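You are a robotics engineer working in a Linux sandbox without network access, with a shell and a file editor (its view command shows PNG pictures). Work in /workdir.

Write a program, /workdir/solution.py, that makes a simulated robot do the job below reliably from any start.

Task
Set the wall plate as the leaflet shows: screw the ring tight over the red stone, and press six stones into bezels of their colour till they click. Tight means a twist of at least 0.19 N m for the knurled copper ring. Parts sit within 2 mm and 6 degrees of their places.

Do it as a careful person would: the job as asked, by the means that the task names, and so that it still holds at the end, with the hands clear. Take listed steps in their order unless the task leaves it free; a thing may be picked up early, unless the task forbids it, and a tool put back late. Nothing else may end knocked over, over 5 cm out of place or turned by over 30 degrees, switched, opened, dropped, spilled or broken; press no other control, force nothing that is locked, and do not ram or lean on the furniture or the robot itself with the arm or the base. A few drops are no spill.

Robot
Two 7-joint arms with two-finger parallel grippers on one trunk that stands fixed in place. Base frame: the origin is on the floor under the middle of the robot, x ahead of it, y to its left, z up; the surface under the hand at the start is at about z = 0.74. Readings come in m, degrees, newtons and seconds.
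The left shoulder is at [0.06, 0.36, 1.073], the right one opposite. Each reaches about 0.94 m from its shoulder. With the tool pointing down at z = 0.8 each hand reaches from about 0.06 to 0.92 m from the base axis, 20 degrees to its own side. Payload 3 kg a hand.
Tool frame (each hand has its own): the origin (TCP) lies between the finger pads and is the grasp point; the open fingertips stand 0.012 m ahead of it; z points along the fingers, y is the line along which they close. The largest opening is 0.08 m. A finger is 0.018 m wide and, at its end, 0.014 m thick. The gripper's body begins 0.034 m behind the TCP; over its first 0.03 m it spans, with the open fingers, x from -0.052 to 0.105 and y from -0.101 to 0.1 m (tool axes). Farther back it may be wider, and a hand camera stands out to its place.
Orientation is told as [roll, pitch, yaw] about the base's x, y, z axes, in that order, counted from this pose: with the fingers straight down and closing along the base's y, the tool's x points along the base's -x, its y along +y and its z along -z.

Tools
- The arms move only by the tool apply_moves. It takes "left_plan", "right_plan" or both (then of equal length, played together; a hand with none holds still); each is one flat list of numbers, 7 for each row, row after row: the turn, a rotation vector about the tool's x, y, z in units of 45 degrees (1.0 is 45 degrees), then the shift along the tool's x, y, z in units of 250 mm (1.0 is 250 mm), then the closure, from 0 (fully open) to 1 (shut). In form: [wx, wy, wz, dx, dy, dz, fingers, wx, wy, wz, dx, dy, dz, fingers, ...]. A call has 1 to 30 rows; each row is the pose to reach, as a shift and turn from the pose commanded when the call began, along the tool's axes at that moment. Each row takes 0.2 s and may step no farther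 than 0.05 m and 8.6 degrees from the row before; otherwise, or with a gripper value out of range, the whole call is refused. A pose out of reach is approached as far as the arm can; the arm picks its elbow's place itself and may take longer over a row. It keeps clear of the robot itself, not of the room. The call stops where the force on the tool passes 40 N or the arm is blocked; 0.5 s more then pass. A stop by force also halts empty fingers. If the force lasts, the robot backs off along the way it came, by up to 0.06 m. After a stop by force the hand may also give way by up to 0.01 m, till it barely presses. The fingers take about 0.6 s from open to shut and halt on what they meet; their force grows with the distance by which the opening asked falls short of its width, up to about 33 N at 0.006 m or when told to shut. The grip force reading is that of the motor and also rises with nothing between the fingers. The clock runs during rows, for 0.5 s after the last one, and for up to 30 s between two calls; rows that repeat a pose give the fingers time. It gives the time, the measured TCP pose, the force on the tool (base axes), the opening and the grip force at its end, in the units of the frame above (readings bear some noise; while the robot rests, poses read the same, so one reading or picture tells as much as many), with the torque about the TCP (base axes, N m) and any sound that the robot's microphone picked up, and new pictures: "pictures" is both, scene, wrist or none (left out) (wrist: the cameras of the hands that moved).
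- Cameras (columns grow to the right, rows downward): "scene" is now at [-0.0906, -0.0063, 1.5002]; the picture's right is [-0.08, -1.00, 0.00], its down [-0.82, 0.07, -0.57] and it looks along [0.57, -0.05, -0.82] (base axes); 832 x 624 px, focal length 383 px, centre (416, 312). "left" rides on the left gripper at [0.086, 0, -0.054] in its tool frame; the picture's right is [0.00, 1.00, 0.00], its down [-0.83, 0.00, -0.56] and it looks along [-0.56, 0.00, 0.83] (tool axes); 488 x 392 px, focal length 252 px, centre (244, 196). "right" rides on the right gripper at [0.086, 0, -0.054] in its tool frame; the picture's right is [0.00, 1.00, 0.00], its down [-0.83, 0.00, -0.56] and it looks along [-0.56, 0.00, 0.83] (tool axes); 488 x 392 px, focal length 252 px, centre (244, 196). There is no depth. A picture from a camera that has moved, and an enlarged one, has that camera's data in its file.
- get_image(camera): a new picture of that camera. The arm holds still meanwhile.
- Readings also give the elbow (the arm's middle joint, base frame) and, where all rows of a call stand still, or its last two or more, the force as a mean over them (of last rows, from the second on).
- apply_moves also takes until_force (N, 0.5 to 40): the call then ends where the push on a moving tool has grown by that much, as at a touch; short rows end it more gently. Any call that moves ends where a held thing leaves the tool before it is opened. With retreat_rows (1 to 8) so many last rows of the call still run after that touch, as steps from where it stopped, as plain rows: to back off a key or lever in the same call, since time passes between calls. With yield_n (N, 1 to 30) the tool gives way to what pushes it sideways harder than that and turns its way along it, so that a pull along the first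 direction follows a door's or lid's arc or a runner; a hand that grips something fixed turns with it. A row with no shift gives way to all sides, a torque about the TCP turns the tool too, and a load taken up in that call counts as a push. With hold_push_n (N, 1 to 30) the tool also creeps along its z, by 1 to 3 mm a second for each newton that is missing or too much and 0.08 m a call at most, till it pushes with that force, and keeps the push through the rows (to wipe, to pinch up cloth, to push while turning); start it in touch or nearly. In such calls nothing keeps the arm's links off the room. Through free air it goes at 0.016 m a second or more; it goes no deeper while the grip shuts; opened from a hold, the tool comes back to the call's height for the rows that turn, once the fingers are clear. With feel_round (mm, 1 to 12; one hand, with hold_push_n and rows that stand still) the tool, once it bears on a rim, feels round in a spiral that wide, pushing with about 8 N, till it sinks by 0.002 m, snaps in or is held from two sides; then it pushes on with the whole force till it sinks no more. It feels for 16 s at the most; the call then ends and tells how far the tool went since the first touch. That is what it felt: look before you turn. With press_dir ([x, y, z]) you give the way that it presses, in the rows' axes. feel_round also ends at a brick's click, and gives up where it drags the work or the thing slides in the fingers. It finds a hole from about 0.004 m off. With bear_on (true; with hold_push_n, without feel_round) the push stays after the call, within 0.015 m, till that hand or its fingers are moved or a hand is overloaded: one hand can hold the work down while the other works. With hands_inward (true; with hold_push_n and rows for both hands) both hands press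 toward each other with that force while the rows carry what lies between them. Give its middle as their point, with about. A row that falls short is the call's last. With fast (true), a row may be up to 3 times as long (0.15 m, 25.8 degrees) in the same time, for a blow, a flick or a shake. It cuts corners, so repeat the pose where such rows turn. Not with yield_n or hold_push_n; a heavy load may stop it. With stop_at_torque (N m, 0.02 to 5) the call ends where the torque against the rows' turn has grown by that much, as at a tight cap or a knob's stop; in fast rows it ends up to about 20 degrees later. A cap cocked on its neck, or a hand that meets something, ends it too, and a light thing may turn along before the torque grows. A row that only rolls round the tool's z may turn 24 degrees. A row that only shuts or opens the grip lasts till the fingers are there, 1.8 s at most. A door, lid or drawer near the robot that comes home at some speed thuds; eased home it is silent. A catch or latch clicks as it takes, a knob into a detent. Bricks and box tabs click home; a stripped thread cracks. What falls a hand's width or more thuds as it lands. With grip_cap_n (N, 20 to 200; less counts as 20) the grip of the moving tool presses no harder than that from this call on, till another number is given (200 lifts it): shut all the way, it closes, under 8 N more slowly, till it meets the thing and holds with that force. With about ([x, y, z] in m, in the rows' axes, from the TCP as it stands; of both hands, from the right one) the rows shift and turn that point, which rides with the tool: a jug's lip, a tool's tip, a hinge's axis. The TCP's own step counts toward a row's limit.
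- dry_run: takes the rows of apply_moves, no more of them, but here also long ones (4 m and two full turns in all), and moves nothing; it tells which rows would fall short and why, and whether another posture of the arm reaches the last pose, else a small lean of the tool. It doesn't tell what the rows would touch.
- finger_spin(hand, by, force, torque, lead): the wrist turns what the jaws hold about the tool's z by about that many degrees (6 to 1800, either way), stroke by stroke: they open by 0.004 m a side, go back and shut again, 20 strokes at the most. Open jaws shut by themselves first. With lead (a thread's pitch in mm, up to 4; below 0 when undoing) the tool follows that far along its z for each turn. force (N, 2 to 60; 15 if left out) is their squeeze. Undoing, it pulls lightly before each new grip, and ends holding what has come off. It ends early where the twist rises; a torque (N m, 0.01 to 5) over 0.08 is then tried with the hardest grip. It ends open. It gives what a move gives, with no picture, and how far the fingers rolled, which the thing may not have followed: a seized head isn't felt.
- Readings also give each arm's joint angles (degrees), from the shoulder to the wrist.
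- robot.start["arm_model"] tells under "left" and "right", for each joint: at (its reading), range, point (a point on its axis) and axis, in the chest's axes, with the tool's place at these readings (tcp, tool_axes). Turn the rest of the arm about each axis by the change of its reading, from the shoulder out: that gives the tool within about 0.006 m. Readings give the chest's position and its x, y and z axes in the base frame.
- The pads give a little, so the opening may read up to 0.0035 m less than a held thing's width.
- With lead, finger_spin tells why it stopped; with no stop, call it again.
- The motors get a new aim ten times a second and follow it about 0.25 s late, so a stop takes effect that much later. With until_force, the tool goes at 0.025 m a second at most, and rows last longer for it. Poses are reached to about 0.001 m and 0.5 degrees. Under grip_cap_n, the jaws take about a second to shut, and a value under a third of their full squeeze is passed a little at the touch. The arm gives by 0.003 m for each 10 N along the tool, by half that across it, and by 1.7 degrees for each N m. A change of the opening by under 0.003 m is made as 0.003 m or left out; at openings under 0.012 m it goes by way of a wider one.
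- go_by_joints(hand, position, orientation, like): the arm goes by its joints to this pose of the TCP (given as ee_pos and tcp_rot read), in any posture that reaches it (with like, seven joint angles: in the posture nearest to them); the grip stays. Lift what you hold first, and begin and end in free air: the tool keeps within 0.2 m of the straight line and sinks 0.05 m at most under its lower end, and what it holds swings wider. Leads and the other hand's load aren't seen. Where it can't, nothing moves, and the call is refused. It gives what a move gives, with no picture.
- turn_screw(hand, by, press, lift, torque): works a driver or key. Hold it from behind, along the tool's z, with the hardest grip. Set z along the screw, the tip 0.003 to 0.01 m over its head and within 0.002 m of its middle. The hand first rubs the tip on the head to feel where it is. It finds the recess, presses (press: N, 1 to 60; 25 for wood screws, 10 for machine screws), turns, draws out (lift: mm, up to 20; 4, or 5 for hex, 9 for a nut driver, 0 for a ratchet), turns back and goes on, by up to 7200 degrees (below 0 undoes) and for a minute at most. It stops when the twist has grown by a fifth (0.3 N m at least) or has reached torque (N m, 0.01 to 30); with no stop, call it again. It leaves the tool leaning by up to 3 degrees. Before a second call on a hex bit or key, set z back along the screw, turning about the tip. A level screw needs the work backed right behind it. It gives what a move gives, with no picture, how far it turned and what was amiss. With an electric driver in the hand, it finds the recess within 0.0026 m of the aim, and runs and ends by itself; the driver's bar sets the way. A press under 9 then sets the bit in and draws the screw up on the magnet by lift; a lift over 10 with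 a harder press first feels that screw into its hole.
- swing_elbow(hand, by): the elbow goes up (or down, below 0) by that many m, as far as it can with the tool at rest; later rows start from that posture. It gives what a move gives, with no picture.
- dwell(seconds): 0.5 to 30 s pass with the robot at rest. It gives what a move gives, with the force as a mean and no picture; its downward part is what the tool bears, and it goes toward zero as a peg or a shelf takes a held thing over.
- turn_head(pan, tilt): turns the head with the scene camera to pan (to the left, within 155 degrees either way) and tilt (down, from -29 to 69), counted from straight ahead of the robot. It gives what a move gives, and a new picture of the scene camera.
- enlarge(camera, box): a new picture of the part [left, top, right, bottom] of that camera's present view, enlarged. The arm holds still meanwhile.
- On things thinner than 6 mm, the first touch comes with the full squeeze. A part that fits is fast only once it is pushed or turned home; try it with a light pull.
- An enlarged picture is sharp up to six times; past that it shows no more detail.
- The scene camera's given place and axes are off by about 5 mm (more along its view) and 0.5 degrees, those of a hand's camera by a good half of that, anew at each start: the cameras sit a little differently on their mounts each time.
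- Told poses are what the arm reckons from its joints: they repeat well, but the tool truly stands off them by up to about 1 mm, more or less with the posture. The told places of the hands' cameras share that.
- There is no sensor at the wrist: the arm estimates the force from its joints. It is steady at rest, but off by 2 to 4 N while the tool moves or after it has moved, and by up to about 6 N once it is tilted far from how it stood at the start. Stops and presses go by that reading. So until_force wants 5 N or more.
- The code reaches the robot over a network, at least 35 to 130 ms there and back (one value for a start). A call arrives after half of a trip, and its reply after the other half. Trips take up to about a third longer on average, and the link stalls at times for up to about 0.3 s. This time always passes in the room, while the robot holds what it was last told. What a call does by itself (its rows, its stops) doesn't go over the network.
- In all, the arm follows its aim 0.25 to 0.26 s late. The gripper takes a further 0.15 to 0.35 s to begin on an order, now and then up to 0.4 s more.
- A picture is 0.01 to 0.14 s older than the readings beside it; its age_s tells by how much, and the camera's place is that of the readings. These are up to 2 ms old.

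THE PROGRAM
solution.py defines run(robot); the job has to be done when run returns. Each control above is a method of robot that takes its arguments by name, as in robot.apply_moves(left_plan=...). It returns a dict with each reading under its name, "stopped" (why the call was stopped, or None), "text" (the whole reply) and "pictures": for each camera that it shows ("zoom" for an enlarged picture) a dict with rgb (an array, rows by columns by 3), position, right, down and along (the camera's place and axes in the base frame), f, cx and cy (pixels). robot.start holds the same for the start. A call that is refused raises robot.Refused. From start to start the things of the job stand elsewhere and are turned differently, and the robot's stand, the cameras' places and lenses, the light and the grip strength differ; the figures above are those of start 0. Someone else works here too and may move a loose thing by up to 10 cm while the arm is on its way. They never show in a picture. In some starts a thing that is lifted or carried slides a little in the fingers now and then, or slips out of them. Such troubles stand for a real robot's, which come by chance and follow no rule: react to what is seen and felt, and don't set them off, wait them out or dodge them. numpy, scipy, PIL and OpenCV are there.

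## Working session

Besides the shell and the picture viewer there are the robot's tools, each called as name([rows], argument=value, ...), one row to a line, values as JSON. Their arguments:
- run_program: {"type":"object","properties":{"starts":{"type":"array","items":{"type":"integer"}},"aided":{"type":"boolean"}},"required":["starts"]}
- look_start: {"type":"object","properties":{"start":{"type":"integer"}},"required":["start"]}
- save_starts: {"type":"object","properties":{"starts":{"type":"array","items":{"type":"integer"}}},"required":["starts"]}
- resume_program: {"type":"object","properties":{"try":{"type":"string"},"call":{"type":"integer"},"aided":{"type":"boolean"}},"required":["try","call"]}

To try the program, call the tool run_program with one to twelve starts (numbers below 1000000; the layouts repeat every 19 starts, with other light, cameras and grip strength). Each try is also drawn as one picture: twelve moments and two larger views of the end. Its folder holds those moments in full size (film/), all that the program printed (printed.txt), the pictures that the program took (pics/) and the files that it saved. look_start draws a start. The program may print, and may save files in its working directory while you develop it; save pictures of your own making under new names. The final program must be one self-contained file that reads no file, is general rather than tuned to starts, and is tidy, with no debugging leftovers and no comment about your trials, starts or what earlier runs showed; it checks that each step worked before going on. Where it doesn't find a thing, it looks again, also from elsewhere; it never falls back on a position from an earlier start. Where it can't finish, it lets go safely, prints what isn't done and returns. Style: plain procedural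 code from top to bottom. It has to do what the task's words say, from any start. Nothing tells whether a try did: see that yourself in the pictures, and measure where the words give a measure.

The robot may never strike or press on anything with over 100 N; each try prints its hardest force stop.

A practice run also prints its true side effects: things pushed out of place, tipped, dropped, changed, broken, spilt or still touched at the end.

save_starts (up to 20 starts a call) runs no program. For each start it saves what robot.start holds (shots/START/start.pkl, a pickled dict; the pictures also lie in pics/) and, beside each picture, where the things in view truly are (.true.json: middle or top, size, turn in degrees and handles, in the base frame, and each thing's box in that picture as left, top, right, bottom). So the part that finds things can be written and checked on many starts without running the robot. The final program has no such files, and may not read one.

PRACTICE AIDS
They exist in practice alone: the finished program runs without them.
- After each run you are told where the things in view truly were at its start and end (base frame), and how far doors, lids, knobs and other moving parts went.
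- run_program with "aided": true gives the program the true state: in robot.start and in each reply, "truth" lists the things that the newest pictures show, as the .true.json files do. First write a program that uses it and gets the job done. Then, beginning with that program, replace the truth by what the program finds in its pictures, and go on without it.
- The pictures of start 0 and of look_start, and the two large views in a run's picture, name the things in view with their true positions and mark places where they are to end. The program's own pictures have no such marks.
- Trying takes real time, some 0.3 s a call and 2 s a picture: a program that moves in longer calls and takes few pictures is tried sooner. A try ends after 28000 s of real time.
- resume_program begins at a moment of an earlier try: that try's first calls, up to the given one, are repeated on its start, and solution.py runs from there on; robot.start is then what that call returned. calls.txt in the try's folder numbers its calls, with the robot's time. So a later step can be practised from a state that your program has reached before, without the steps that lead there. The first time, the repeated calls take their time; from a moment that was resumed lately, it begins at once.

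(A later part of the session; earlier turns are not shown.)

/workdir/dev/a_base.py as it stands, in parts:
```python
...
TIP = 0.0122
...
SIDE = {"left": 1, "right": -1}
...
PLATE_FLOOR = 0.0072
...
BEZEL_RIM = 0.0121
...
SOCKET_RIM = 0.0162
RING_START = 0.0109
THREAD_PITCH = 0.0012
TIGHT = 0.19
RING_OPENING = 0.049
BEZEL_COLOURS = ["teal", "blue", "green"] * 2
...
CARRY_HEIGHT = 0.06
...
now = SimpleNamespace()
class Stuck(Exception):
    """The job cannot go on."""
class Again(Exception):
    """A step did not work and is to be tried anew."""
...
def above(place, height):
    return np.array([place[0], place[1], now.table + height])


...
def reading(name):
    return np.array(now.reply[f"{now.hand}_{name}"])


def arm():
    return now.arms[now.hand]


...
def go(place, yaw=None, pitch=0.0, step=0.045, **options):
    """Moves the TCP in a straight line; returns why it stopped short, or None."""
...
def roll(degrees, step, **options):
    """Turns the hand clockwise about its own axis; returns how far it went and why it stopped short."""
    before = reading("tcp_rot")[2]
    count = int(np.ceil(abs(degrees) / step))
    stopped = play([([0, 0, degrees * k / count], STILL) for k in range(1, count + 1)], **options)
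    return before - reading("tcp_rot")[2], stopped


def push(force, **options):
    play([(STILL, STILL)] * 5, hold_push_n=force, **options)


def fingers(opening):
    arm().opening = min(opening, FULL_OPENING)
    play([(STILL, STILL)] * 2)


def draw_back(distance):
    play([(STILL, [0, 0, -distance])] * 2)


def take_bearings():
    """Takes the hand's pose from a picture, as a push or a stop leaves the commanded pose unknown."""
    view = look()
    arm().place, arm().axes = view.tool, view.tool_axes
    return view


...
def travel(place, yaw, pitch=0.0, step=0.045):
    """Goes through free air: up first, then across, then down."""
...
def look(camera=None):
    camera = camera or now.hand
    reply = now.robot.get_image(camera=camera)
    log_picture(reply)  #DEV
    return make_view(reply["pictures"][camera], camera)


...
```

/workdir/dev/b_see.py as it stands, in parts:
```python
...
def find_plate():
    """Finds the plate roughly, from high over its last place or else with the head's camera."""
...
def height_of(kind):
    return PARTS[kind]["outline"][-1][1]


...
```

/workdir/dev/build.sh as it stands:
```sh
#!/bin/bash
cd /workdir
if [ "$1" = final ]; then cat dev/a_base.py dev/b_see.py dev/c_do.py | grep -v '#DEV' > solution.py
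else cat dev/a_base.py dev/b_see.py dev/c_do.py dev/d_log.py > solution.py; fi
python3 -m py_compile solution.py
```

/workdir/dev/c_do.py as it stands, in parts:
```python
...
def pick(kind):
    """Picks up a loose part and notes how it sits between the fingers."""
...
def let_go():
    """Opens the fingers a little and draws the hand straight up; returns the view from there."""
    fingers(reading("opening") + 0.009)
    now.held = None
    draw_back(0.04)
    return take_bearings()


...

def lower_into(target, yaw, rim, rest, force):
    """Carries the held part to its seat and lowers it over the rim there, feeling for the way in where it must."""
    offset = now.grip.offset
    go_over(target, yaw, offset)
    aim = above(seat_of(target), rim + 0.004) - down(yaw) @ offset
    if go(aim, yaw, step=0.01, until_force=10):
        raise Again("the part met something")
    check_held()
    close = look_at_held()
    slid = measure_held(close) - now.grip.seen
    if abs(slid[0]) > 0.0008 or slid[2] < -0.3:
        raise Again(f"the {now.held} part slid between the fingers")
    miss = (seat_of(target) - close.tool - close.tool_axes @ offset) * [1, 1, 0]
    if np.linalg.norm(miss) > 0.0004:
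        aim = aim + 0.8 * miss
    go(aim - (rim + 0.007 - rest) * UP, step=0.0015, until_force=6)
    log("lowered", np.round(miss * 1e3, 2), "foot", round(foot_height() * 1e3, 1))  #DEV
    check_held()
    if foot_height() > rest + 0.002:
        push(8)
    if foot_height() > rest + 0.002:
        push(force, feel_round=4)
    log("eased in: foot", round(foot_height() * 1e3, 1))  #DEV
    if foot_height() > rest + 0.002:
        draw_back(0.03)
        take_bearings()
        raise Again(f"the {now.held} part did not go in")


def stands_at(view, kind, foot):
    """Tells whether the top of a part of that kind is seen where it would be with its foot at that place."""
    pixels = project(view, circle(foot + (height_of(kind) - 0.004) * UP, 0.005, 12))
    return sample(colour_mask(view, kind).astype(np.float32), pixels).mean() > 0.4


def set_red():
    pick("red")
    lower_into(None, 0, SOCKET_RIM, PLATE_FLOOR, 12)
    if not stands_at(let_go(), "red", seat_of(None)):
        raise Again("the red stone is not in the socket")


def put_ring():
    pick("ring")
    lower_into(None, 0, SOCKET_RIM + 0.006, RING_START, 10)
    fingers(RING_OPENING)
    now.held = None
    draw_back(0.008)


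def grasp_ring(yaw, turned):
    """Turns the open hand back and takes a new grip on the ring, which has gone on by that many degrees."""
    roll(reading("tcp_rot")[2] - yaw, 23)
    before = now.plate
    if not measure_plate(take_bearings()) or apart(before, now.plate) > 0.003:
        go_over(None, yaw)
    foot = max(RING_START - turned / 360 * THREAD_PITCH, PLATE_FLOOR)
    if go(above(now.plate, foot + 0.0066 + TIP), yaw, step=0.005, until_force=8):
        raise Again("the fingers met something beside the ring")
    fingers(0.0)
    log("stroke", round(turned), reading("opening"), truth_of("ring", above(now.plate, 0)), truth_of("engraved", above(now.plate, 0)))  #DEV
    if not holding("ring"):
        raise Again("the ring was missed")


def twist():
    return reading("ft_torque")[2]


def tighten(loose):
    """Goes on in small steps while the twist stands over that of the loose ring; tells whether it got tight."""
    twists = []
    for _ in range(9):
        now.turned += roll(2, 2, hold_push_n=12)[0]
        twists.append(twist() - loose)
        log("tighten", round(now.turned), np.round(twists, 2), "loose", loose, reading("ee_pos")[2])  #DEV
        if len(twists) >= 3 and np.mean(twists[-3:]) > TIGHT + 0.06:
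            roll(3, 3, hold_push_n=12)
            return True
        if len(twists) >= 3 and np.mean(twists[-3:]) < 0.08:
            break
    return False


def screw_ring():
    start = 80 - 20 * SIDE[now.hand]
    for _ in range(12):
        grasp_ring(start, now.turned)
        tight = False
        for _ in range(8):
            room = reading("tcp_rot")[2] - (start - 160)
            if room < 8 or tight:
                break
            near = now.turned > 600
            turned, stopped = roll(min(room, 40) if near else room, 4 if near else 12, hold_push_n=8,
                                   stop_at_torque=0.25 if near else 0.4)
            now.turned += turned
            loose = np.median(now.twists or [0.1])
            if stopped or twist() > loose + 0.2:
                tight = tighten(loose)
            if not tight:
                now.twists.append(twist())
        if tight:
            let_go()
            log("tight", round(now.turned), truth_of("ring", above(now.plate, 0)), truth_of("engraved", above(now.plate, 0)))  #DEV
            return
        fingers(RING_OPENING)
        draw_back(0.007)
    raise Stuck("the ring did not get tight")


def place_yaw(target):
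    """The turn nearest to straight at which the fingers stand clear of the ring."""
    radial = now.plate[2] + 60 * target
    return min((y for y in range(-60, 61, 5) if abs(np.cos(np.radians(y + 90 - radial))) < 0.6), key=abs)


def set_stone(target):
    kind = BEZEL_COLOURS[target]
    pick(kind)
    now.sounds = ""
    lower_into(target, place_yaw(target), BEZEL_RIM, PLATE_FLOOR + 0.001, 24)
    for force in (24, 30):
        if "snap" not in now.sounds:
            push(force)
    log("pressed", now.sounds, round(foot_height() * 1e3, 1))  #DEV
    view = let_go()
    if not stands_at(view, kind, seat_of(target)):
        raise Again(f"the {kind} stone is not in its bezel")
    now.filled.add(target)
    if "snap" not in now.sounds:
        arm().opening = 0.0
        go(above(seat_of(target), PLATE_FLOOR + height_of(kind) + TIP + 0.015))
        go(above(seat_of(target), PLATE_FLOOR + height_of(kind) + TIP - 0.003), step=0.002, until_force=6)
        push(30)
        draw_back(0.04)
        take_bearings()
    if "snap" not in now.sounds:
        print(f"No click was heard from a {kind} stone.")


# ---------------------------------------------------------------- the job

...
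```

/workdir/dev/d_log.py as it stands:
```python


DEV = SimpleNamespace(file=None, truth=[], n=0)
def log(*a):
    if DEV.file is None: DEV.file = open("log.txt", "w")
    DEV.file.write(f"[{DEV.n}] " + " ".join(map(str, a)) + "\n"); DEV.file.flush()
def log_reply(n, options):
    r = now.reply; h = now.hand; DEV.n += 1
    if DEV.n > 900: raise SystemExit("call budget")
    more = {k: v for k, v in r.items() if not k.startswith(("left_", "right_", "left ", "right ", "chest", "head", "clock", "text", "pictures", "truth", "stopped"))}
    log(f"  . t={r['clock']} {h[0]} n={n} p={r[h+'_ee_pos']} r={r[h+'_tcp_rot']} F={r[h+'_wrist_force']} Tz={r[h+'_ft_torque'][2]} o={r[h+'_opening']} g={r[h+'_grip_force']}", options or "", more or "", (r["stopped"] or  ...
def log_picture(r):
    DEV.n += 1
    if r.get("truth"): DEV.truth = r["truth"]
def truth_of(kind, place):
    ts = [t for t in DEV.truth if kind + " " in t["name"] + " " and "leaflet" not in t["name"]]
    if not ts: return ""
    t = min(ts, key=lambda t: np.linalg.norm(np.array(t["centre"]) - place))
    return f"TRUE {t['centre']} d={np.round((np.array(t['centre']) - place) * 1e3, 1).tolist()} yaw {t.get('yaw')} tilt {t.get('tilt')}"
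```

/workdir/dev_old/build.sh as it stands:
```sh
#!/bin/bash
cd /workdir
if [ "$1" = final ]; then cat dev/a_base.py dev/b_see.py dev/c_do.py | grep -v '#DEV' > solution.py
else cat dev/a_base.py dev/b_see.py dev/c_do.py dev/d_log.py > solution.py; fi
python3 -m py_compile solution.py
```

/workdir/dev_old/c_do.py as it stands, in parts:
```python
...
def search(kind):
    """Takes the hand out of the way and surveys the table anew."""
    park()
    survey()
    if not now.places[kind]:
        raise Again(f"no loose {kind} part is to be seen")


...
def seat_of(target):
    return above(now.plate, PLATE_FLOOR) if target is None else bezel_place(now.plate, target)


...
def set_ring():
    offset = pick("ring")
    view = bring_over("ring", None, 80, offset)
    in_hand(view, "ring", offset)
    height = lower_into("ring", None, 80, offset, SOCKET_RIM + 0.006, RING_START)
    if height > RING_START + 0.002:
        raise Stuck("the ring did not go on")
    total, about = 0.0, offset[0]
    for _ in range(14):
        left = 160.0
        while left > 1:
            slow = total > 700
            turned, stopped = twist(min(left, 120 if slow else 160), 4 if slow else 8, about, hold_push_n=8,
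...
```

```bash
cd /workdir; python3 - <<'E'
c=open('dev/c_do.py').read()
i=c.index('def set_stone(target):'); j=c.index('# ---------------------------------------------------------------- the job')
c=c[:i]+'''def press(target):
    """Presses a stone home with the shut fingertips; tells whether it clicked or lies at its full depth."""
    home = PLATE_FLOOR + height_of("teal") + TIP
    arm().opening = 0.0
    go(above(seat_of(target), home + 0.014))
    fingers(0.0)
    go(above(seat_of(target), home - 0.003), step=0.003, until_force=6)
    for force in (25, 32):
        if "snap" not in now.sounds:
            push(force)
    depth = reading("ee_pos")[2] - now.table
    log("pressed", now.sounds, round((depth - home) * 1e3, 1))  #DEV
    draw_back(0.04)
    take_bearings()
    return "snap" in now.sounds or depth < home + 0.0003


def set_stone(target):
    kind = BEZEL_COLOURS[target]
    pick(kind)
    now.sounds = ""
    lower_into(target, place_yaw(target), BEZEL_RIM, PLATE_FLOOR + 0.001)
    now.filled.add(target)
    there = stands_at(let_go(), kind, seat_of(target))
    if not there:
        find_plate()
        travel(above(seat_of(target), CARRY_HEIGHT), 0)
        there = stands_at(look(), kind, seat_of(target))
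    if not there or not press(target):
        now.filled.remove(target)
        now.places[kind].insert(0, seat_of(target))
        raise Again(f"the {kind} stone did not click")


'''+c[j:]
c=c.replace("def lower_into(target, yaw, rim, rest, force):","def lower_into(target, yaw, rim, rest):")
c=c.replace("push(force, feel_round=4)","push(10, feel_round=4)")
c=c.replace('''    lower_into(None, 0, SOCKET_RIM, PLATE_FLOOR, 12)
    if not stands_at(let_go(), "red", seat_of(None)):
        raise Again("the red stone is not in the socket")''','''    lower_into(None, 0, SOCKET_RIM, PLATE_FLOOR)
    if not stands_at(let_go(), "red", seat_of(None)):
        now.places["red"].insert(0, seat_of(None))
        raise Again("the red stone is not in the socket")''')
c=c.replace("RING_START, 10)","RING_START)")
i=c.index('def tighten(loose):'); j=c.index('def place_yaw')
c=c[:i]+'''def tighten(loose):
    """Goes on in small steps while the twist stands over that of the loose ring; tells whether it got tight."""
    twists = []
    for _ in range(9):
        now.turned += roll(2, 2, hold_push_n=10)[0]
        twists.append(twist() - loose)
        log("tighten", round(now.turned), np.round(twists, 2), "loose", loose, reading("ee_pos")[2])  #DEV
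        if len(twists) < 3:
            continue
        if np.mean(twists[-3:]) > (TIGHT + 0.06 if now.turned < THREAD_LENGTH + 60 else TIGHT):
            roll(3, 3, hold_push_n=10)
            return True
        if np.mean(twists[-3:]) < 0.08:
            break
    return False


def screw_stroke(end):
    """Turns the gripped ring on under a push, slowly near its seat; tells whether it got tight."""
    for _ in range(8):
        room = reading("tcp_rot")[2] - end
        if room < 8:
            break
        near = now.turned + room > THREAD_LENGTH - 110
        turned, stopped = roll(min(room, 30) if near else room, 3 if near else 12, hold_push_n=8,
                               stop_at_torque=0.24 if near else 0.4)
        now.turned += turned
        loose = np.median(now.twists or [0.1])
        if (stopped or twist() > loose + 0.2) and tighten(loose):
            return True
        if now.turned < THREAD_LENGTH - 10:
            now.twists.append(twist())
    return False


def screw_ring():
    start = 80 - 20 * SIDE[now.hand]
    for _ in range(12):
        grasp_ring(start, now.turned)
        if screw_stroke(start - 160):
            let_go()
            log("tight", round(now.turned), truth_of("ring", above(now.plate, 0)), truth_of("engraved", above(now.plate, 0)))  #DEV
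            return
        fingers(RING_OPENING)
        draw_back(0.007)
    raise Stuck("the ring did not get tight")


'''+c[j:]
c=c.replace("foot = max(RING_START - turned / 360 * THREAD_PITCH, PLATE_FLOOR)","foot = np.interp(turned, [0, THREAD_LENGTH], [RING_START, PLATE_FLOOR])")
open('dev/c_do.py','w').write(c)
a=open('dev/a_base.py').read()
a=a.replace("THREAD_PITCH = 0.0012","THREAD_LENGTH = 1080")
open('dev/a_base.py','w').write(a)
d=open('dev/d_log.py').read()
d=d.replace('"text", "pictures", "truth", "stopped"','"text", "pictures", "truth", "stopped", "stops so"')
open('dev/d_log.py','w').write(d)
E
dev/build.sh
cat > dev/sum.py <<'E'
import sys,re,glob
for pat in sys.argv[1:]:
  for d in sorted(glob.glob('/workdir/runs/'+pat),key=lambda s:int(s.split('start')[-1])):
    try: L=open(d+'/log.txt').read().splitlines()
    except OSError: continue
    g=max([float(x) for l in L for x in re.findall(r' g=([\d.]+)',l)] or [0])
    print('==',d.split('/')[-1],'grip',g,'left' if any(' l n=' in l for l in L[6:]) else '')
    pressed=[];low=[];prev=None;tl=''
    for l in L:
        if 'AGAIN' in l or 'thud' in l or 'crack' in l or 'passed its' in l or 'blocked' in l: print('  ',l[:60], l[-110:] if len(l)>60 else '')
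        if '] pressed' in l: pressed.append(l.split('pressed')[1].strip())
        if '] lowered' in l: low.append(l.split('foot')[1].strip())
        if '] tighten' in l: tl=l.split('tighten')[1][:70]
        if '] calibrate' in l and float(l.split('[')[-1].split()[1])>0.6: print('  ',l[:150])
        if '] sight' in l: prev=None
        if '] in hand' in l:
            v=[float(x) for x in re.search(r'in hand \[(.*?)\] ([\d.]+)',l).expand(r'\1 \2').split()]
            if prev and (abs(v[0]-prev[0])>0.4 or v[2]<prev[2]-0.3): print('   slide',prev,l[:160])
            prev=v
    print('   low',' '.join(low),'| pressed',','.join(pressed),'| ring',tl)
E
```

```text
(no output)
```

run_program(starts=[4,5,6,7,8,9,10,11], aided=true)

```text
start 4: the program ran to its end; ended at 377 s after 304 calls; force stops 0; side effects: none; picture: runs/013_start4/film.png
truly, at the start (base frame, m): engraved wall plate middle [0.5, -0.141, 0.748], turned -87.0 degrees; large red stone middle [0.362, -0.062, 0.752], turned -3.0 degrees; teal stone middle [0.273, -0.008, 0.749], turned -90.0 degrees; blue stone middle [0.355, -0.219, 0.749], turned -177.0 degrees; green stone middle [0.267, -0.265, 0.749], turned -57.0 degrees; teal stone middle [0.318, -0.29, 0.749], turned 11.0 degrees; blue stone middle [0.435, 0.08, 0.749], turned 95.0 degrees; green stone middle [0.561, -0.267, 0.749], turned 108.0 degrees; knurled copper ring middle [0.342, -0.156, 0.746], turned -21.0 degrees; wall plate leaflet middle [0.76, -0.082, 0.873], turned -87.0 degrees; polish flask middle [0.625, -0.417, 0.787], turned -90.0 degrees; white stone middle [0.555, 0.015, 0.749], turned -90.0 degrees; round brass pill case middle [0.61, 0.14, 0.749], turned -90.0 degrees; rouge stick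 middle [0.625, -0.497, 0.775], turned -90.0 degrees; yellow stone middle [0.485, -0.255, 0.749], turned -90.0 degrees; brown mailer right lid wing middle [0.542, 0.251, 0.741], turned to 0.0 degrees (shut 90.0, open 0.0)
truly, at the end (base frame, m): engraved wall plate middle [0.502, -0.141, 0.748], turned -87.0 degrees; large red stone middle [0.502, -0.141, 0.759], turned -3.0 degrees; teal stone middle [0.505, -0.193, 0.756], turned -145.0 degrees; blue stone middle [0.548, -0.165, 0.756], turned -107.0 degrees; green stone middle [0.267, -0.265, 0.749], turned -57.0 degrees; teal stone middle [0.499, -0.089, 0.756], turned 16.0 degrees; blue stone middle [0.455, -0.118, 0.756], turned 95.0 degrees; green stone middle [0.561, -0.267, 0.749], turned 108.0 degrees; knurled copper ring middle [0.502, -0.141, 0.753], turned -41.0 degrees; polishing caddy middle [0.42, -0.547, 0.758], turned -90.0 degrees; brown mailer left inner wall middle [0.38, 0.526, 0.741], turned to -0.0 degrees (shut 90.0, open 0.0); brown mailer left wall top middle [0.38, 0.493, 0.741], turned to -0.0 degrees (shut 90.0, open 0.0); brown mailer left front ear middle [0.299, 0.448, 0.741], turned to -0.0 degrees (shut 90.0, open 0.0); brown mailer left outer wall middle [0.38, 0.459, 0.741], turned to -0.0 degrees (shut 90.0, open 0.0); brown mailer left back ear middle [0.46, 0.448, 0.741], turned to 0.0 degrees (shut 90.0, open 0.0); brown mailer front wall middle [0.298, 0.345, 0.741], turned to 0.0 degrees (shut 90.0, open 0.0)
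truly, parts that move: brown mailer right lid wing turns from 90 (shut) to 0 (open) degrees: 0 at the start, 0 to 0 on the way, 0 at the end; brown mailer right inner wall turns from 90 (shut) to 0 (open) degrees: -0 at the start, -0 to -0 on the way, -0 at the end; brown mailer right wall top turns from 90 (shut) to 0 (open) degrees: -0 at the start, -0 to -0 on the way, -0 at the end; brown mailer left inner wall turns from 90 (shut) to 0 (open) degrees: -0 at the start, -0 to -0 on the way, -0 at the end; brown mailer left wall top turns from 90 (shut) to 0 (open) degrees: -0 at the start, -0 to -0 on the way, -0 at the end; brown mailer left front ear turns from 90 (shut) to 0 (open) degrees: -0 at the start, -0 to -0 on the way, -0 at the end; brown mailer left outer wall turns from 90 (shut) to 0 (open) degrees: -0 at the start, -0 to -0 on the way, -0 at the end; brown mailer left back ear turns from 90 (shut) to 0 (open) degrees: 0 at the start, 0 to 0 on the way, 0 at the end
Trying again: the hand did not get where it was sent.
Trying again: the hand did not get where it was sent.
Trying again: the hand did not get where it was sent.
Trying again: the hand did not get where it was sent.
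Trying again: the hand did not get where it was sent.
Trying again: the hand did not get where it was sent.
Trying again: the hand did not get where it was sent.
Trying again: the hand did not get where it was sent.
Trying again: the hand did not get where it was sent.
Trying again: the hand did not get where it was sent.
Not done: it failed again and again.

start 5: the program ran to its end; ended at 70 s after 77 calls; force stops 0; side effects: none; picture: runs/013_start5/film.png
truly, at the start (base frame, m): engraved wall plate middle [0.46, 0.028, 0.748], turned -113.0 degrees; large red stone middle [0.284, 0.049, 0.752], turned -10.0 degrees; teal stone middle [0.443, 0.176, 0.749], turned 114.0 degrees; blue stone middle [0.331, -0.133, 0.749], turned -152.0 degrees; green stone middle [0.604, -0.127, 0.749], turned 8.0 degrees; teal stone middle [0.326, -0.025, 0.749], turned 121.0 degrees; blue stone middle [0.386, 0.179, 0.749], turned -62.0 degrees; green stone middle [0.593, 0.067, 0.749], turned -4.0 degrees; knurled copper ring middle [0.287, 0.16, 0.746], turned 32.0 degrees; yellow stone middle [0.485, -0.105, 0.749], turned -90.0 degrees; polish flask middle [0.625, -0.267, 0.787], turned -90.0 degrees; wall plate leaflet middle [0.738, 0.037, 0.873], turned -87.0 degrees; round brass pill case middle [0.61, 0.29, 0.749], turned -90.0 degrees; brown mailer right back ear middle [0.46, 0.393, 0.741], turned to 0.0 degrees (shut 90.0, open 0.0); brown mailer right lid wing middle [0.542, 0.401, 0.741], turned to 0.0 degrees (shut 90.0, open 0.0); brown mailer right inner wall middle [0.38, 0.314, 0.741], turned to -0.0 degrees (shut 90.0, open 0.0)
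truly, at the end (base frame, m): engraved wall plate middle [0.46, 0.028, 0.748], turned -113.0 degrees; large red stone middle [0.46, 0.028, 0.759], turned -10.0 degrees; teal stone middle [0.443, 0.176, 0.749], turned 114.0 degrees; blue stone middle [0.331, -0.133, 0.749], turned -152.0 degrees; green stone middle [0.604, -0.127, 0.749], turned 8.0 degrees; teal stone middle [0.326, -0.025, 0.749], turned 121.0 degrees; blue stone middle [0.386, 0.179, 0.749], turned -62.0 degrees; green stone middle [0.593, 0.067, 0.749], turned -4.0 degrees; knurled copper ring middle [0.287, 0.16, 0.746], turned 32.0 degrees; brown mailer left front ear middle [0.299, 0.598, 0.741], turned to -0.0 degrees (shut 90.0, open 0.0); brown mailer front wall middle [0.298, 0.495, 0.741], turned to 0.0 degrees (shut 90.0, open 0.0); brown mailer left outer wall middle [0.38, 0.609, 0.741], turned to -0.0 degrees (shut 90.0, open 0.0); brown mailer middle [0.38, 0.495, 0.741], turned -90.0 degrees; brown mailer left wall top middle [0.38, 0.643, 0.741], turned to -0.0 degrees (shut 90.0, open 0.0); brown mailer left inner wall middle [0.38, 0.676, 0.741], turned to -0.0 degrees (shut 90.0, open 0.0); polishing caddy middle [0.42, -0.397, 0.758], turned -90.0 degrees
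truly, parts that move: brown mailer right back ear turns from 90 (shut) to 0 (open) degrees: 0 at the start, 0 to 0 on the way, 0 at the end; brown mailer right lid wing turns from 90 (shut) to 0 (open) degrees: 0 at the start, 0 to 0 on the way, 0 at the end; brown mailer right inner wall turns from 90 (shut) to 0 (open) degrees: -0 at the start, -0 to -0 on the way, -0 at the end; brown mailer right wall top turns from 90 (shut) to 0 (open) degrees: -0 at the start, -0 to -0 on the way, -0 at the end; brown mailer left front ear turns from 90 (shut) to 0 (open) degrees: -0 at the start, -0 to -0 on the way, -0 at the end; brown mailer front wall turns from 90 (shut) to 0 (open) degrees: 0 at the start, 0 to 0 on the way, 0 at the end; brown mailer left outer wall turns from 90 (shut) to 0 (open) degrees: -0 at the start, -0 to -0 on the way, -0 at the end; brown mailer left wall top turns from 90 (shut) to 0 (open) degrees: -0 at the start, -0 to -0 on the way, -0 at the end
Trying again: the ring part was not found.
Trying again: the ring part was not found.
Trying again: the ring part was not found.
Trying again: the ring part was not found.
Trying again: the ring part was not found.
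Trying again: the ring part was not found.
Trying again: the ring part was not found.
Trying again: the ring part was not found.
Trying again: the ring part was not found.
Trying again: the ring part was not found.
Not done: it failed again and again.

start 6: the program ran to its end; ended at 356 s after 306 calls; force stops 1, the hardest at 40 N; side effects: none; picture: runs/013_start6/film.png
truly, at the start (base frame, m): engraved wall plate middle [0.451, 0.017, 0.748], turned 161.0 degrees; large red stone middle [0.34, 0.185, 0.752], turned -110.0 degrees; teal stone middle [0.531, 0.163, 0.749], turned 82.0 degrees; blue stone middle [0.601, -0.193, 0.749], turned -169.0 degrees; green stone middle [0.45, -0.154, 0.749], turned -120.0 degrees; teal stone middle [0.301, -0.061, 0.749], turned 97.0 degrees; blue stone middle [0.388, 0.171, 0.749], turned 46.0 degrees; green stone middle [0.497, -0.163, 0.749], turned 163.0 degrees; knurled copper ring middle [0.351, -0.144, 0.746], turned 145.0 degrees; polish flask middle [0.675, -0.317, 0.787], turned -90.0 degrees; rouge stick middle [0.675, -0.397, 0.775], turned -90.0 degrees; round brass pill case middle [0.66, 0.24, 0.749], turned -90.0 degrees; brown mailer right lid wing middle [0.592, 0.351, 0.741], turned to 0.0 degrees (shut 90.0, open 0.0); brown mailer right back ear middle [0.51, 0.343, 0.741], turned to 0.0 degrees (shut 90.0, open 0.0); yellow stone middle [0.535, -0.155, 0.749], turned -90.0 degrees; white stone middle [0.605, 0.115, 0.749], turned -90.0 degrees
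truly, at the end (base frame, m): engraved wall plate middle [0.45, 0.017, 0.748], turned 161.0 degrees; large red stone middle [0.451, 0.017, 0.759], turned -110.0 degrees; teal stone middle [0.401, 0.034, 0.756], turned 80.0 degrees; blue stone middle [0.489, 0.051, 0.756], turned 127.0 degrees; green stone middle [0.44, 0.068, 0.756], turned -166.0 degrees; teal stone middle [0.5, 0.0, 0.756], turned 98.0 degrees; blue stone middle [0.411, -0.017, 0.756], turned 51.0 degrees; green stone middle [0.461, -0.034, 0.756], turned 117.0 degrees; knurled copper ring middle [0.45, 0.017, 0.753], turned 179.0 degrees; brown mailer left front ear middle [0.349, 0.548, 0.741], turned to -0.0 degrees (shut 90.0, open 0.0); brown mailer left outer wall middle [0.43, 0.559, 0.741], turned to -0.0 degrees (shut 90.0, open 0.0); brown mailer left wall top middle [0.43, 0.593, 0.741], turned to -0.0 degrees (shut 90.0, open 0.0); brown mailer front wall middle [0.348, 0.445, 0.741], turned to 0.0 degrees (shut 90.0, open 0.0); brown mailer left inner wall middle [0.43, 0.626, 0.741], turned to -0.0 degrees (shut 90.0, open 0.0); polishing caddy middle [0.47, -0.447, 0.758], turned -90.0 degrees; brown mailer middle [0.43, 0.445, 0.741], turned -90.0 degrees
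truly, parts that move: brown mailer right lid wing turns from 90 (shut) to 0 (open) degrees: 0 at the start, 0 to 0 on the way, 0 at the end; brown mailer right back ear turns from 90 (shut) to 0 (open) degrees: 0 at the start, 0 to 0 on the way, 0 at the end; brown mailer right inner wall turns from 90 (shut) to 0 (open) degrees: -0 at the start, -0 to -0 on the way, -0 at the end; brown mailer right wall top turns from 90 (shut) to 0 (open) degrees: -0 at the start, -0 to -0 on the way, -0 at the end; brown mailer right outer wall turns from 90 (shut) to 0 (open) degrees: -0 at the start, -0 to -0 on the way, -0 at the end; brown mailer left front ear turns from 90 (shut) to 0 (open) degrees: -0 at the start, -0 to -0 on the way, -0 at the end; brown mailer left outer wall turns from 90 (shut) to 0 (open) degrees: -0 at the start, -0 to -0 on the way, -0 at the end; brown mailer left wall top turns from 90 (shut) to 0 (open) degrees: -0 at the start, -0 to -0 on the way, -0 at the end
Trying again: the blue part slid between the fingers.
Done.

start 7: the program ran to its end; ended at 357 s after 299 calls; force stops 0; side effects: none; picture: runs/013_start7/film.png
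truly, at the start (base frame, m): engraved wall plate middle [0.444, -0.121, 0.748], turned -75.0 degrees; large red stone middle [0.311, -0.169, 0.752], turned -179.0 degrees; teal stone middle [0.393, 0.007, 0.749], turned 171.0 degrees; blue stone middle [0.29, -0.123, 0.749], turned 169.0 degrees; green stone middle [0.555, 0.072, 0.749], turned 104.0 degrees; teal stone middle [0.244, -0.265, 0.749], turned -109.0 degrees; blue stone middle [0.432, 0.044, 0.749], turned -179.0 degrees; green stone middle [0.309, -0.293, 0.749], turned 46.0 degrees; knurled copper ring middle [0.37, 0.061, 0.746], turned -115.0 degrees; brown mailer right lid wing middle [0.542, 0.251, 0.741], turned to 0.0 degrees (shut 90.0, open 0.0); brown mailer right back ear middle [0.46, 0.243, 0.741], turned to 0.0 degrees (shut 90.0, open 0.0); round brass pill case middle [0.61, 0.14, 0.749], turned -90.0 degrees; brown mailer lid middle [0.542, 0.345, 0.741], turned to -0.0 degrees (shut 90.0, open 0.0); brown mailer tuck flap middle [0.619, 0.345, 0.741], turned to -0.0 degrees (shut 90.0, open 0.0); brown mailer back wall middle [0.462, 0.345, 0.741], turned to -0.0 degrees (shut 90.0, open 0.0); brown mailer right outer wall middle [0.38, 0.231, 0.741], turned to -0.0 degrees (shut 90.0, open 0.0)
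truly, at the end (base frame, m): engraved wall plate middle [0.445, -0.12, 0.748], turned -75.0 degrees; large red stone middle [0.445, -0.12, 0.759], turned -179.0 degrees; teal stone middle [0.459, -0.171, 0.756], turned 132.0 degrees; blue stone middle [0.495, -0.134, 0.756], turned 168.0 degrees; green stone middle [0.408, -0.157, 0.756], turned 114.0 degrees; teal stone middle [0.432, -0.07, 0.756], turned -149.0 degrees; blue stone middle [0.395, -0.107, 0.756], turned 111.0 degrees; green stone middle [0.482, -0.084, 0.756], turned 126.0 degrees; knurled copper ring middle [0.445, -0.12, 0.753], turned -102.0 degrees; polishing caddy middle [0.42, -0.547, 0.758], turned -90.0 degrees; brown mailer left inner wall middle [0.38, 0.526, 0.741], turned to -0.0 degrees (shut 90.0, open 0.0); brown mailer left wall top middle [0.38, 0.493, 0.741], turned to -0.0 degrees (shut 90.0, open 0.0); brown mailer left front ear middle [0.299, 0.448, 0.741], turned to -0.0 degrees (shut 90.0, open 0.0); brown mailer left outer wall middle [0.38, 0.459, 0.741], turned to -0.0 degrees (shut 90.0, open 0.0); brown mailer left back ear middle [0.46, 0.448, 0.741], turned to 0.0 degrees (shut 90.0, open 0.0); brown mailer front wall middle [0.298, 0.345, 0.741], turned to 0.0 degrees (shut 90.0, open 0.0)
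truly, parts that move: brown mailer right lid wing turns from 90 (shut) to 0 (open) degrees: 0 at the start, 0 to 0 on the way, 0 at the end; brown mailer right back ear turns from 90 (shut) to 0 (open) degrees: 0 at the start, 0 to 0 on the way, 0 at the end; brown mailer lid turns from 90 (shut) to 0 (open) degrees: -0 at the start, -0 to -0 on the way, -0 at the end; brown mailer tuck flap turns from 90 (shut) to 0 (open) degrees: -0 at the start, -0 to -0 on the way, -0 at the end; brown mailer back wall turns from 90 (shut) to 0 (open) degrees: -0 at the start, -0 to -0 on the way, -0 at the end; brown mailer right outer wall turns from 90 (shut) to 0 (open) degrees: -0 at the start, -0 to -0 on the way, -0 at the end; brown mailer right wall top turns from 90 (shut) to 0 (open) degrees: -0 at the start, -0 to -0 on the way, -0 at the end; brown mailer right inner wall turns from 90 (shut) to 0 (open) degrees: -0 at the start, -0 to -0 on the way, -0 at the end
Done.

start 8: the program ran to its end; ended at 345 s after 281 calls; force stops 1, the hardest at 40 N; side effects: none; picture: runs/013_start8/film.png
truly, at the start (base frame, m): engraved wall plate middle [0.468, 0.051, 0.748], turned -93.0 degrees; large red stone middle [0.383, 0.199, 0.752], turned 175.0 degrees; teal stone middle [0.348, -0.017, 0.749], turned -23.0 degrees; blue stone middle [0.326, 0.183, 0.749], turned -51.0 degrees; green stone middle [0.312, -0.067, 0.749], turned 133.0 degrees; teal stone middle [0.298, 0.086, 0.749], turned -164.0 degrees; blue stone middle [0.312, 0.045, 0.749], turned 101.0 degrees; green stone middle [0.343, -0.114, 0.749], turned -125.0 degrees; knurled copper ring middle [0.495, 0.228, 0.746], turned -79.0 degrees; brown mailer right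 back ear middle [0.461, 0.393, 0.741], turned to 0.0 degrees (shut 90.0, open 0.0); brown mailer right lid wing middle [0.543, 0.401, 0.741], turned to 0.0 degrees (shut 90.0, open 0.0); round brass pill case middle [0.61, 0.29, 0.749], turned -90.0 degrees; brown mailer right inner wall middle [0.38, 0.314, 0.741], turned to -0.0 degrees (shut 90.0, open 0.0); brown mailer right wall top middle [0.38, 0.347, 0.741], turned to -0.0 degrees (shut 90.0, open 0.0); brown mailer right outer wall middle [0.38, 0.381, 0.741], turned to -0.0 degrees (shut 90.0, open 0.0); polish flask middle [0.625, -0.267, 0.787], turned -90.0 degrees
truly, at the end (base frame, m): engraved wall plate middle [0.467, 0.052, 0.748], turned -93.0 degrees; large red stone middle [0.467, 0.052, 0.759], turned 95.0 degrees; teal stone middle [0.465, 0.0, 0.756], turned 32.0 degrees; blue stone middle [0.511, 0.024, 0.756], turned -103.0 degrees; green stone middle [0.421, 0.029, 0.756], turned 162.0 degrees; teal stone middle [0.47, 0.104, 0.756], turned -67.0 degrees; blue stone middle [0.424, 0.08, 0.756], turned 106.0 degrees; green stone middle [0.514, 0.076, 0.756], turned -32.0 degrees; knurled copper ring middle [0.467, 0.052, 0.753], turned -74.0 degrees; brown mailer left front ear middle [0.299, 0.597, 0.741], turned to -0.0 degrees (shut 90.0, open 0.0); brown mailer front wall middle [0.298, 0.495, 0.741], turned to 0.0 degrees (shut 90.0, open 0.0); brown mailer left outer wall middle [0.38, 0.609, 0.741], turned to -0.0 degrees (shut 90.0, open 0.0); brown mailer middle [0.38, 0.495, 0.741], turned -90.0 degrees; brown mailer left wall top middle [0.38, 0.643, 0.741], turned to -0.0 degrees (shut 90.0, open 0.0); brown mailer left inner wall middle [0.38, 0.676, 0.741], turned to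 -0.0 degrees (shut 90.0, open 0.0); polishing caddy middle [0.42, -0.397, 0.758], turned -90.0 degrees
truly, parts that move: brown mailer right back ear turns from 90 (shut) to 0 (open) degrees: 0 at the start, 0 to 0 on the way, 0 at the end; brown mailer right lid wing turns from 90 (shut) to 0 (open) degrees: 0 at the start, 0 to 0 on the way, 0 at the end; brown mailer right inner wall turns from 90 (shut) to 0 (open) degrees: -0 at the start, -0 to -0 on the way, -0 at the end; brown mailer right wall top turns from 90 (shut) to 0 (open) degrees: -0 at the start, -0 to -0 on the way, -0 at the end; brown mailer right outer wall turns from 90 (shut) to 0 (open) degrees: -0 at the start, -0 to -0 on the way, -0 at the end; brown mailer left front ear turns from 90 (shut) to 0 (open) degrees: -0 at the start, -0 to -0 on the way, -0 at the end; brown mailer front wall turns from 90 (shut) to 0 (open) degrees: 0 at the start, 0 to 0 on the way, 0 at the end; brown mailer left outer wall turns from 90 (shut) to 0 (open) degrees: -0 at the start, -0 to -0 on the way, -0 at the end
Done.

start 9: the program ran to its end; ended at 338 s after 281 calls; force stops 0; side effects: none; picture: runs/013_start9/film.png
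truly, at the start (base frame, m): engraved wall plate middle [0.549, -0.082, 0.748], turned -94.0 degrees; large red stone middle [0.433, 0.074, 0.752], turned -63.0 degrees; teal stone middle [0.43, -0.02, 0.749], turned 2.0 degrees; blue stone middle [0.363, -0.045, 0.749], turned -76.0 degrees; green stone middle [0.306, 0.012, 0.749], turned -100.0 degrees; teal stone middle [0.389, 0.006, 0.749], turned -92.0 degrees; blue stone middle [0.49, -0.201, 0.749], turned -70.0 degrees; green stone middle [0.589, -0.211, 0.749], turned 149.0 degrees; knurled copper ring middle [0.342, -0.17, 0.746], turned -59.0 degrees; white stone middle [0.605, 0.065, 0.749], turned -90.0 degrees; round brass pill case middle [0.66, 0.19, 0.749], turned -90.0 degrees; yellow stone middle [0.535, -0.205, 0.749], turned -90.0 degrees; wall plate leaflet middle [0.795, -0.054, 0.873], turned -88.0 degrees; polishing caddy middle [0.47, -0.497, 0.758], turned -90.0 degrees; polish flask middle [0.675, -0.367, 0.787], turned -90.0 degrees; brown mailer right lid wing middle [0.592, 0.301, 0.741], turned to 0.0 degrees (shut 90.0, open 0.0)
truly, at the end (base frame, m): engraved wall plate middle [0.548, -0.082, 0.748], turned -94.0 degrees; large red stone middle [0.548, -0.082, 0.759], turned -34.0 degrees; teal stone middle [0.551, -0.03, 0.756], turned 57.0 degrees; blue stone middle [0.591, -0.111, 0.756], turned -76.0 degrees; green stone middle [0.594, -0.059, 0.756], turned -100.0 degrees; teal stone middle [0.544, -0.134, 0.756], turned -42.0 degrees; blue stone middle [0.504, -0.053, 0.756], turned -70.0 degrees; green stone middle [0.501, -0.105, 0.756], turned 149.0 degrees; knurled copper ring middle [0.548, -0.082, 0.753], turned -7.0 degrees; brown mailer left front ear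 middle [0.349, 0.498, 0.741], turned to -0.0 degrees (shut 90.0, open 0.0); brown mailer left wall top middle [0.43, 0.543, 0.741], turned to -0.0 degrees (shut 90.0, open 0.0); brown mailer left inner wall middle [0.43, 0.576, 0.741], turned to -0.0 degrees (shut 90.0, open 0.0); brown mailer left outer wall middle [0.43, 0.509, 0.741], turned to -0.0 degrees (shut 90.0, open 0.0); polishing caddy middle [0.47, -0.497, 0.758], turned -90.0 degrees; brown mailer front wall middle [0.348, 0.395, 0.741], turned to 0.0 degrees (shut 90.0, open 0.0); brown mailer middle [0.43, 0.395, 0.741], turned -90.0 degrees
truly, parts that move: brown mailer right lid wing turns from 90 (shut) to 0 (open) degrees: 0 at the start, 0 to 0 on the way, 0 at the end; brown mailer right inner wall turns from 90 (shut) to 0 (open) degrees: -0 at the start, -0 to -0 on the way, -0 at the end; brown mailer right wall top turns from 90 (shut) to 0 (open) degrees: -0 at the start, -0 to -0 on the way, -0 at the end; brown mailer right outer wall turns from 90 (shut) to 0 (open) degrees: -0 at the start, -0 to -0 on the way, -0 at the end; brown mailer right back ear turns from 90 (shut) to 0 (open) degrees: 0 at the start, 0 to 0 on the way, 0 at the end; brown mailer left front ear turns from 90 (shut) to 0 (open) degrees: -0 at the start, -0 to -0 on the way, -0 at the end; brown mailer left inner wall turns from 90 (shut) to 0 (open) degrees: -0 at the start, -0 to -0 on the way, -0 at the end; brown mailer left wall top turns from 90 (shut) to 0 (open) degrees: -0 at the start, -0 to -0 on the way, -0 at the end
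Trying again: the ring part has moved.
Done.

start 10: the program ran to its end; ended at 329 s after 275 calls; force stops 0; side effects: none; picture: runs/013_start10/film.png
truly, at the start (base frame, m): engraved wall plate middle [0.462, -0.036, 0.748], turned 178.0 degrees; large red stone middle [0.365, -0.191, 0.752], turned -5.0 degrees; teal stone middle [0.466, -0.191, 0.749], turned 80.0 degrees; blue stone middle [0.422, 0.084, 0.749], turned 0.0 degrees; green stone middle [0.343, 0.109, 0.749], turned -10.0 degrees; teal stone middle [0.296, 0.113, 0.749], turned -138.0 degrees; blue stone middle [0.309, -0.023, 0.749], turned 25.0 degrees; green stone middle [0.473, 0.076, 0.749], turned 57.0 degrees; knurled copper ring middle [0.54, 0.167, 0.746], turned -89.0 degrees; polish flask middle [0.625, -0.317, 0.787], turned -90.0 degrees; white stone middle [0.555, 0.115, 0.749], turned -90.0 degrees; round brass pill case middle [0.61, 0.24, 0.749], turned -90.0 degrees; rouge stick middle [0.625, -0.397, 0.775], turned -90.0 degrees; wall plate leaflet middle [0.714, -0.02, 0.873], turned -90.0 degrees; brown mailer right lid wing middle [0.542, 0.351, 0.741], turned to 0.0 degrees (shut 90.0, open 0.0); brown mailer right inner wall middle [0.38, 0.264, 0.741], turned to -0.0 degrees (shut 90.0, open 0.0)
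truly, at the end (base frame, m): engraved wall plate middle [0.463, -0.036, 0.748], turned 178.0 degrees; large red stone middle [0.463, -0.036, 0.759], turned 65.0 degrees; teal stone middle [0.515, -0.038, 0.756], turned 150.0 degrees; blue stone middle [0.49, 0.008, 0.756], turned 24.0 degrees; green stone middle [0.487, -0.082, 0.756], turned -40.0 degrees; teal stone middle [0.411, -0.034, 0.756], turned -158.0 degrees; blue stone middle [0.435, -0.08, 0.756], turned 60.0 degrees; green stone middle [0.438, 0.01, 0.756], turned -23.0 degrees; knurled copper ring middle [0.463, -0.036, 0.753], turned -87.0 degrees; brown mailer left front ear middle [0.299, 0.548, 0.741], turned to -0.0 degrees (shut 90.0, open 0.0); brown mailer left outer wall middle [0.38, 0.559, 0.741], turned to -0.0 degrees (shut 90.0, open 0.0); brown mailer left wall top middle [0.38, 0.593, 0.741], turned to -0.0 degrees (shut 90.0, open 0.0); brown mailer left inner wall middle [0.38, 0.626, 0.741], turned to -0.0 degrees (shut 90.0, open 0.0); polishing caddy middle [0.42, -0.447, 0.758], turned -90.0 degrees; brown mailer front wall middle [0.298, 0.445, 0.741], turned to 0.0 degrees (shut 90.0, open 0.0); brown mailer middle [0.38, 0.445, 0.741], turned -90.0 degrees
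truly, parts that move: brown mailer right lid wing turns from 90 (shut) to 0 (open) degrees: 0 at the start, 0 to 0 on the way, 0 at the end; brown mailer right inner wall turns from 90 (shut) to 0 (open) degrees: -0 at the start, -0 to -0 on the way, -0 at the end; brown mailer right wall top turns from 90 (shut) to 0 (open) degrees: -0 at the start, -0 to -0 on the way, -0 at the end; brown mailer left front ear turns from 90 (shut) to 0 (open) degrees: -0 at the start, -0 to -0 on the way, -0 at the end; brown mailer left outer wall turns from 90 (shut) to 0 (open) degrees: -0 at the start, -0 to -0 on the way, -0 at the end; brown mailer left wall top turns from 90 (shut) to 0 (open) degrees: -0 at the start, -0 to -0 on the way, -0 at the end; brown mailer left inner wall turns from 90 (shut) to 0 (open) degrees: -0 at the start, -0 to -0 on the way, -0 at the end; brown mailer front wall turns from 90 (shut) to 0 (open) degrees: 0 at the start, 0 to 0 on the way, 0 at the end
Done.

start 11: the program ran to its end; ended at 379 s after 300 calls; force stops 0; side effects: none; picture: runs/013_start11/film.png
truly, at the start (base frame, m): engraved wall plate middle [0.601, -0.056, 0.748], turned -90.0 degrees; large red stone middle [0.452, -0.154, 0.752], turned 108.0 degrees; teal stone middle [0.454, 0.141, 0.749], turned -104.0 degrees; blue stone middle [0.66, -0.23, 0.749], turned -125.0 degrees; green stone middle [0.542, 0.1, 0.749], turned -15.0 degrees; teal stone middle [0.419, -0.106, 0.749], turned 86.0 degrees; blue stone middle [0.373, -0.139, 0.749], turned 57.0 degrees; green stone middle [0.519, -0.174, 0.749], turned -117.0 degrees; knurled copper ring middle [0.383, -0.043, 0.746], turned -147.0 degrees; brown mailer right inner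 wall middle [0.48, 0.214, 0.741], turned to -0.0 degrees (shut 90.0, open 0.0); brown mailer right wall top middle [0.48, 0.247, 0.741], turned to -0.0 degrees (shut 90.0, open 0.0); brown mailer right outer wall middle [0.48, 0.281, 0.741], turned to -0.0 degrees (shut 90.0, open 0.0); brown mailer right back ear middle [0.56, 0.293, 0.741], turned to 0.0 degrees (shut 90.0, open 0.0); white stone middle [0.655, 0.065, 0.749], turned -90.0 degrees; brown mailer right front ear middle [0.399, 0.293, 0.741], turned to -0.0 degrees (shut 90.0, open 0.0); brown mailer right lid wing middle [0.642, 0.301, 0.741], turned to 0.0 degrees (shut 90.0, open 0.0)
truly, at the end (base frame, m): engraved wall plate middle [0.605, -0.055, 0.748], turned -90.0 degrees; large red stone middle [0.605, -0.055, 0.759], turned 127.0 degrees; teal stone middle [0.605, -0.003, 0.756], turned -179.0 degrees; blue stone middle [0.56, -0.029, 0.756], turned -135.0 degrees; green stone middle [0.56, -0.081, 0.756], turned -99.0 degrees; teal stone middle [0.605, -0.107, 0.756], turned 31.0 degrees; blue stone middle [0.65, -0.081, 0.756], turned 57.0 degrees; green stone middle [0.65, -0.029, 0.756], turned -47.0 degrees; knurled copper ring middle [0.605, -0.055, 0.753], turned -161.0 degrees; brown mailer left front ear middle [0.399, 0.498, 0.741], turned to -0.0 degrees (shut 90.0, open 0.0); brown mailer left wall top middle [0.48, 0.543, 0.741], turned to -0.0 degrees (shut 90.0, open 0.0); brown mailer left inner wall middle [0.48, 0.576, 0.741], turned to -0.0 degrees (shut 90.0, open 0.0); brown mailer left outer wall middle [0.48, 0.509, 0.741], turned to -0.0 degrees (shut 90.0, open 0.0); brown mailer front wall middle [0.398, 0.395, 0.741], turned to 0.0 degrees (shut 90.0, open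 0.0); polishing caddy middle [0.52, -0.497, 0.758], turned -90.0 degrees; brown mailer middle [0.48, 0.395, 0.741], turned -90.0 degrees
truly, parts that move: brown mailer right inner wall turns from 90 (shut) to 0 (open) degrees: -0 at the start, -0 to -0 on the way, -0 at the end; brown mailer right wall top turns from 90 (shut) to 0 (open) degrees: -0 at the start, -0 to -0 on the way, -0 at the end; brown mailer right outer wall turns from 90 (shut) to 0 (open) degrees: -0 at the start, -0 to -0 on the way, -0 at the end; brown mailer right back ear turns from 90 (shut) to 0 (open) degrees: 0 at the start, 0 to 0 on the way, 0 at the end; brown mailer right front ear turns from 90 (shut) to 0 (open) degrees: -0 at the start, -0 to -0 on the way, -0 at the end; brown mailer right lid wing turns from 90 (shut) to 0 (open) degrees: 0 at the start, 0 to 0 on the way, 0 at the end; brown mailer left front ear turns from 90 (shut) to 0 (open) degrees: -0 at the start, -0 to -0 on the way, -0 at the end; brown mailer left inner wall turns from 90 (shut) to 0 (open) degrees: -0 at the start, -0 to -0 on the way, -0 at the end
Trying again: the ring part slipped out.
Done.
```

```bash
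cd /workdir; python3 dev/sum.py '013_*'
```

```text
== 013_start4 grip 42.8 
   [235] AGAIN the hand did not get where it was sent 
   [236] AGAIN the hand did not get where it was sent 
   [243] AGAIN the hand did not get where it was sent 
   [250] AGAIN the hand did not get where it was sent 
   [257] AGAIN the hand did not get where it was sent 
   [264] AGAIN the hand did not get where it was sent 
   [271] AGAIN the hand did not get where it was sent 
   [278] AGAIN the hand did not get where it was sent 
   [285] AGAIN the hand did not get where it was sent 
   [292] AGAIN the hand did not get where it was sent 
   low 6.7 15.5 7.9 7.8 8.1 7.9 | pressed snap -0.6,snap -0.7,snap -0.8,snap -0.8 | ring  1098 [0.16 0.04 0.36 0.32 0.32] loose 0.015 0.7662
== 013_start5 grip 28.8 
   [48] AGAIN the ring part was not found 
   [50] AGAIN the ring part was not found 
   [52] AGAIN the ring part was not found 
   [54] AGAIN the ring part was not found 
   [56] AGAIN the ring part was not found 
   [58] AGAIN the ring part was not found 
   [60] AGAIN the ring part was not found 
   [62] AGAIN the ring part was not found 
   [64] AGAIN the ring part was not found 
   [66] AGAIN the ring part was not found 
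   low 7.5 | pressed  | ring 
== 013_start6 grip 26.6 
   slide [-0.69, 0.27, 0.92] [169] in hand [-0.18  0.31] 0.86 TRUE [0.4, 0.034, 0.765] d=[-1.6, 0.5, 10.0] yaw 80.0 tilt 0 opening 0.0189
   slide [-0.8, 0.38, 0.82] [190] in hand [-0.35  0.4 ] 0.69 TRUE [0.602, -0.193, 0.791] d=[-0.2, 0.4, 9.9] yaw -171.0 tilt 1 opening 0.0187
   slide [-0.35, 0.4, 0.69] [194] in hand [0.08 0.34] 0.75 TRUE [0.489, 0.051, 0.765] d=[-1.5, 0.1, 9.1] yaw 126.0 tilt 2 opening 0.0183
   [194] AGAIN the blue part slid between the fingers 
   [275]   . t=323.1 r n=5 p=[0.4412, 0.0672, 0.7777] r=[0.1, - old_push_n': 25} {'heard': 'snap'} stopped in row 3 (right hand): the force on the tool passed its limit at 40
   low 6.9 10.7 8.1 8.2 8.2 7.9 9.5 8.2 | pressed snap -0.2,snap -0.0,snap -0.3,snap -0.2,snap -0.0,snap -0.1 | ring  1141 [0.29 0.17 0.19 0.29 0.49] loose -0.04 0.7633
== 013_start7 grip 30.6 left
   low 6.8 10.1 8.2 8.0 8.2 8.1 7.9 8.2 | pressed snap -0.1,snap -0.5,snap -0.4,snap -0.2,snap -0.4,snap -0.6 | ring  1084 [0.19 0.21 0.29 0.31] loose 0.02 0.7656
== 013_start8 grip 38.6 
   slide [-0.19, 0.53, 0.94] [142] in hand [0.35 0.45] 0.86 TRUE [0.47, 0.103, 0.765] d=[1.0, -0.5, 8.8] yaw -67.0 tilt 0 opening 0.0186
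   [250]   . t=308.7 r n=5 p=[0.4212, 0.0284, 0.7781] r=[-0.1,  old_push_n': 25} {'heard': 'snap'} stopped in row 3 (right hand): the force on the tool passed its limit at 40
   low 6.7 10.5 8.5 8.3 8.7 8.4 8.1 9.7 | pressed snap -0.3,snap -0.7,snap -0.5,snap -0.3,snap -0.4,snap -0.6 | ring  1104 [0.09 0.18 0.22 0.37] loose 0.11 0.7645
== 013_start9 grip 33.8 
   [49] AGAIN the ring part has moved 
   low 7.0 10.8 8.2 8.0 8.4 8.6 8.3 8.0 | pressed snap -0.2,snap -0.4,snap -0.4,snap -0.3,snap -0.2,snap -0.6 | ring  1102 [0.28 0.35 0.36] loose -0.1 0.7658
== 013_start10 grip 27.7 
   low 14.3 10.4 7.8 7.9 7.9 8.1 8.1 7.9 | pressed snap -0.5,snap -0.6,snap -0.5,snap -0.4,snap -0.6,snap -0.8 | ring  1120 [0.37 0.23 0.4 ] loose -0.02 0.7634
== 013_start11 grip 42.7 
   slide [-0.15, -0.2, 0.71] [54] in hand [-1.31 -0.55] 0.39 TRUE [0.385, -0.049, 0.746] d=[3.2, -6.2, -36.0] yaw -142.0 tilt 0 opening 0.0306
   [55] AGAIN the ring part slipped out 
   slide [-1.25, -0.23, 0.9] [285] in hand [-0.67 -0.29] 0.83 TRUE [0.56, -0.081, 0.766] d=[-0.1, -1.3, 9.2] yaw -99.0 tilt 1 opening 0.0184
   low 7.1 10.2 8.1 7.9 8.5 8.3 8.3 8.4 | pressed snap -0.4,snap -0.5,snap -0.4,snap -0.4,snap -0.3,snap -0.4 | ring  1095 [0.27 0.38 0.41] loose -0.05 0.7659
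```

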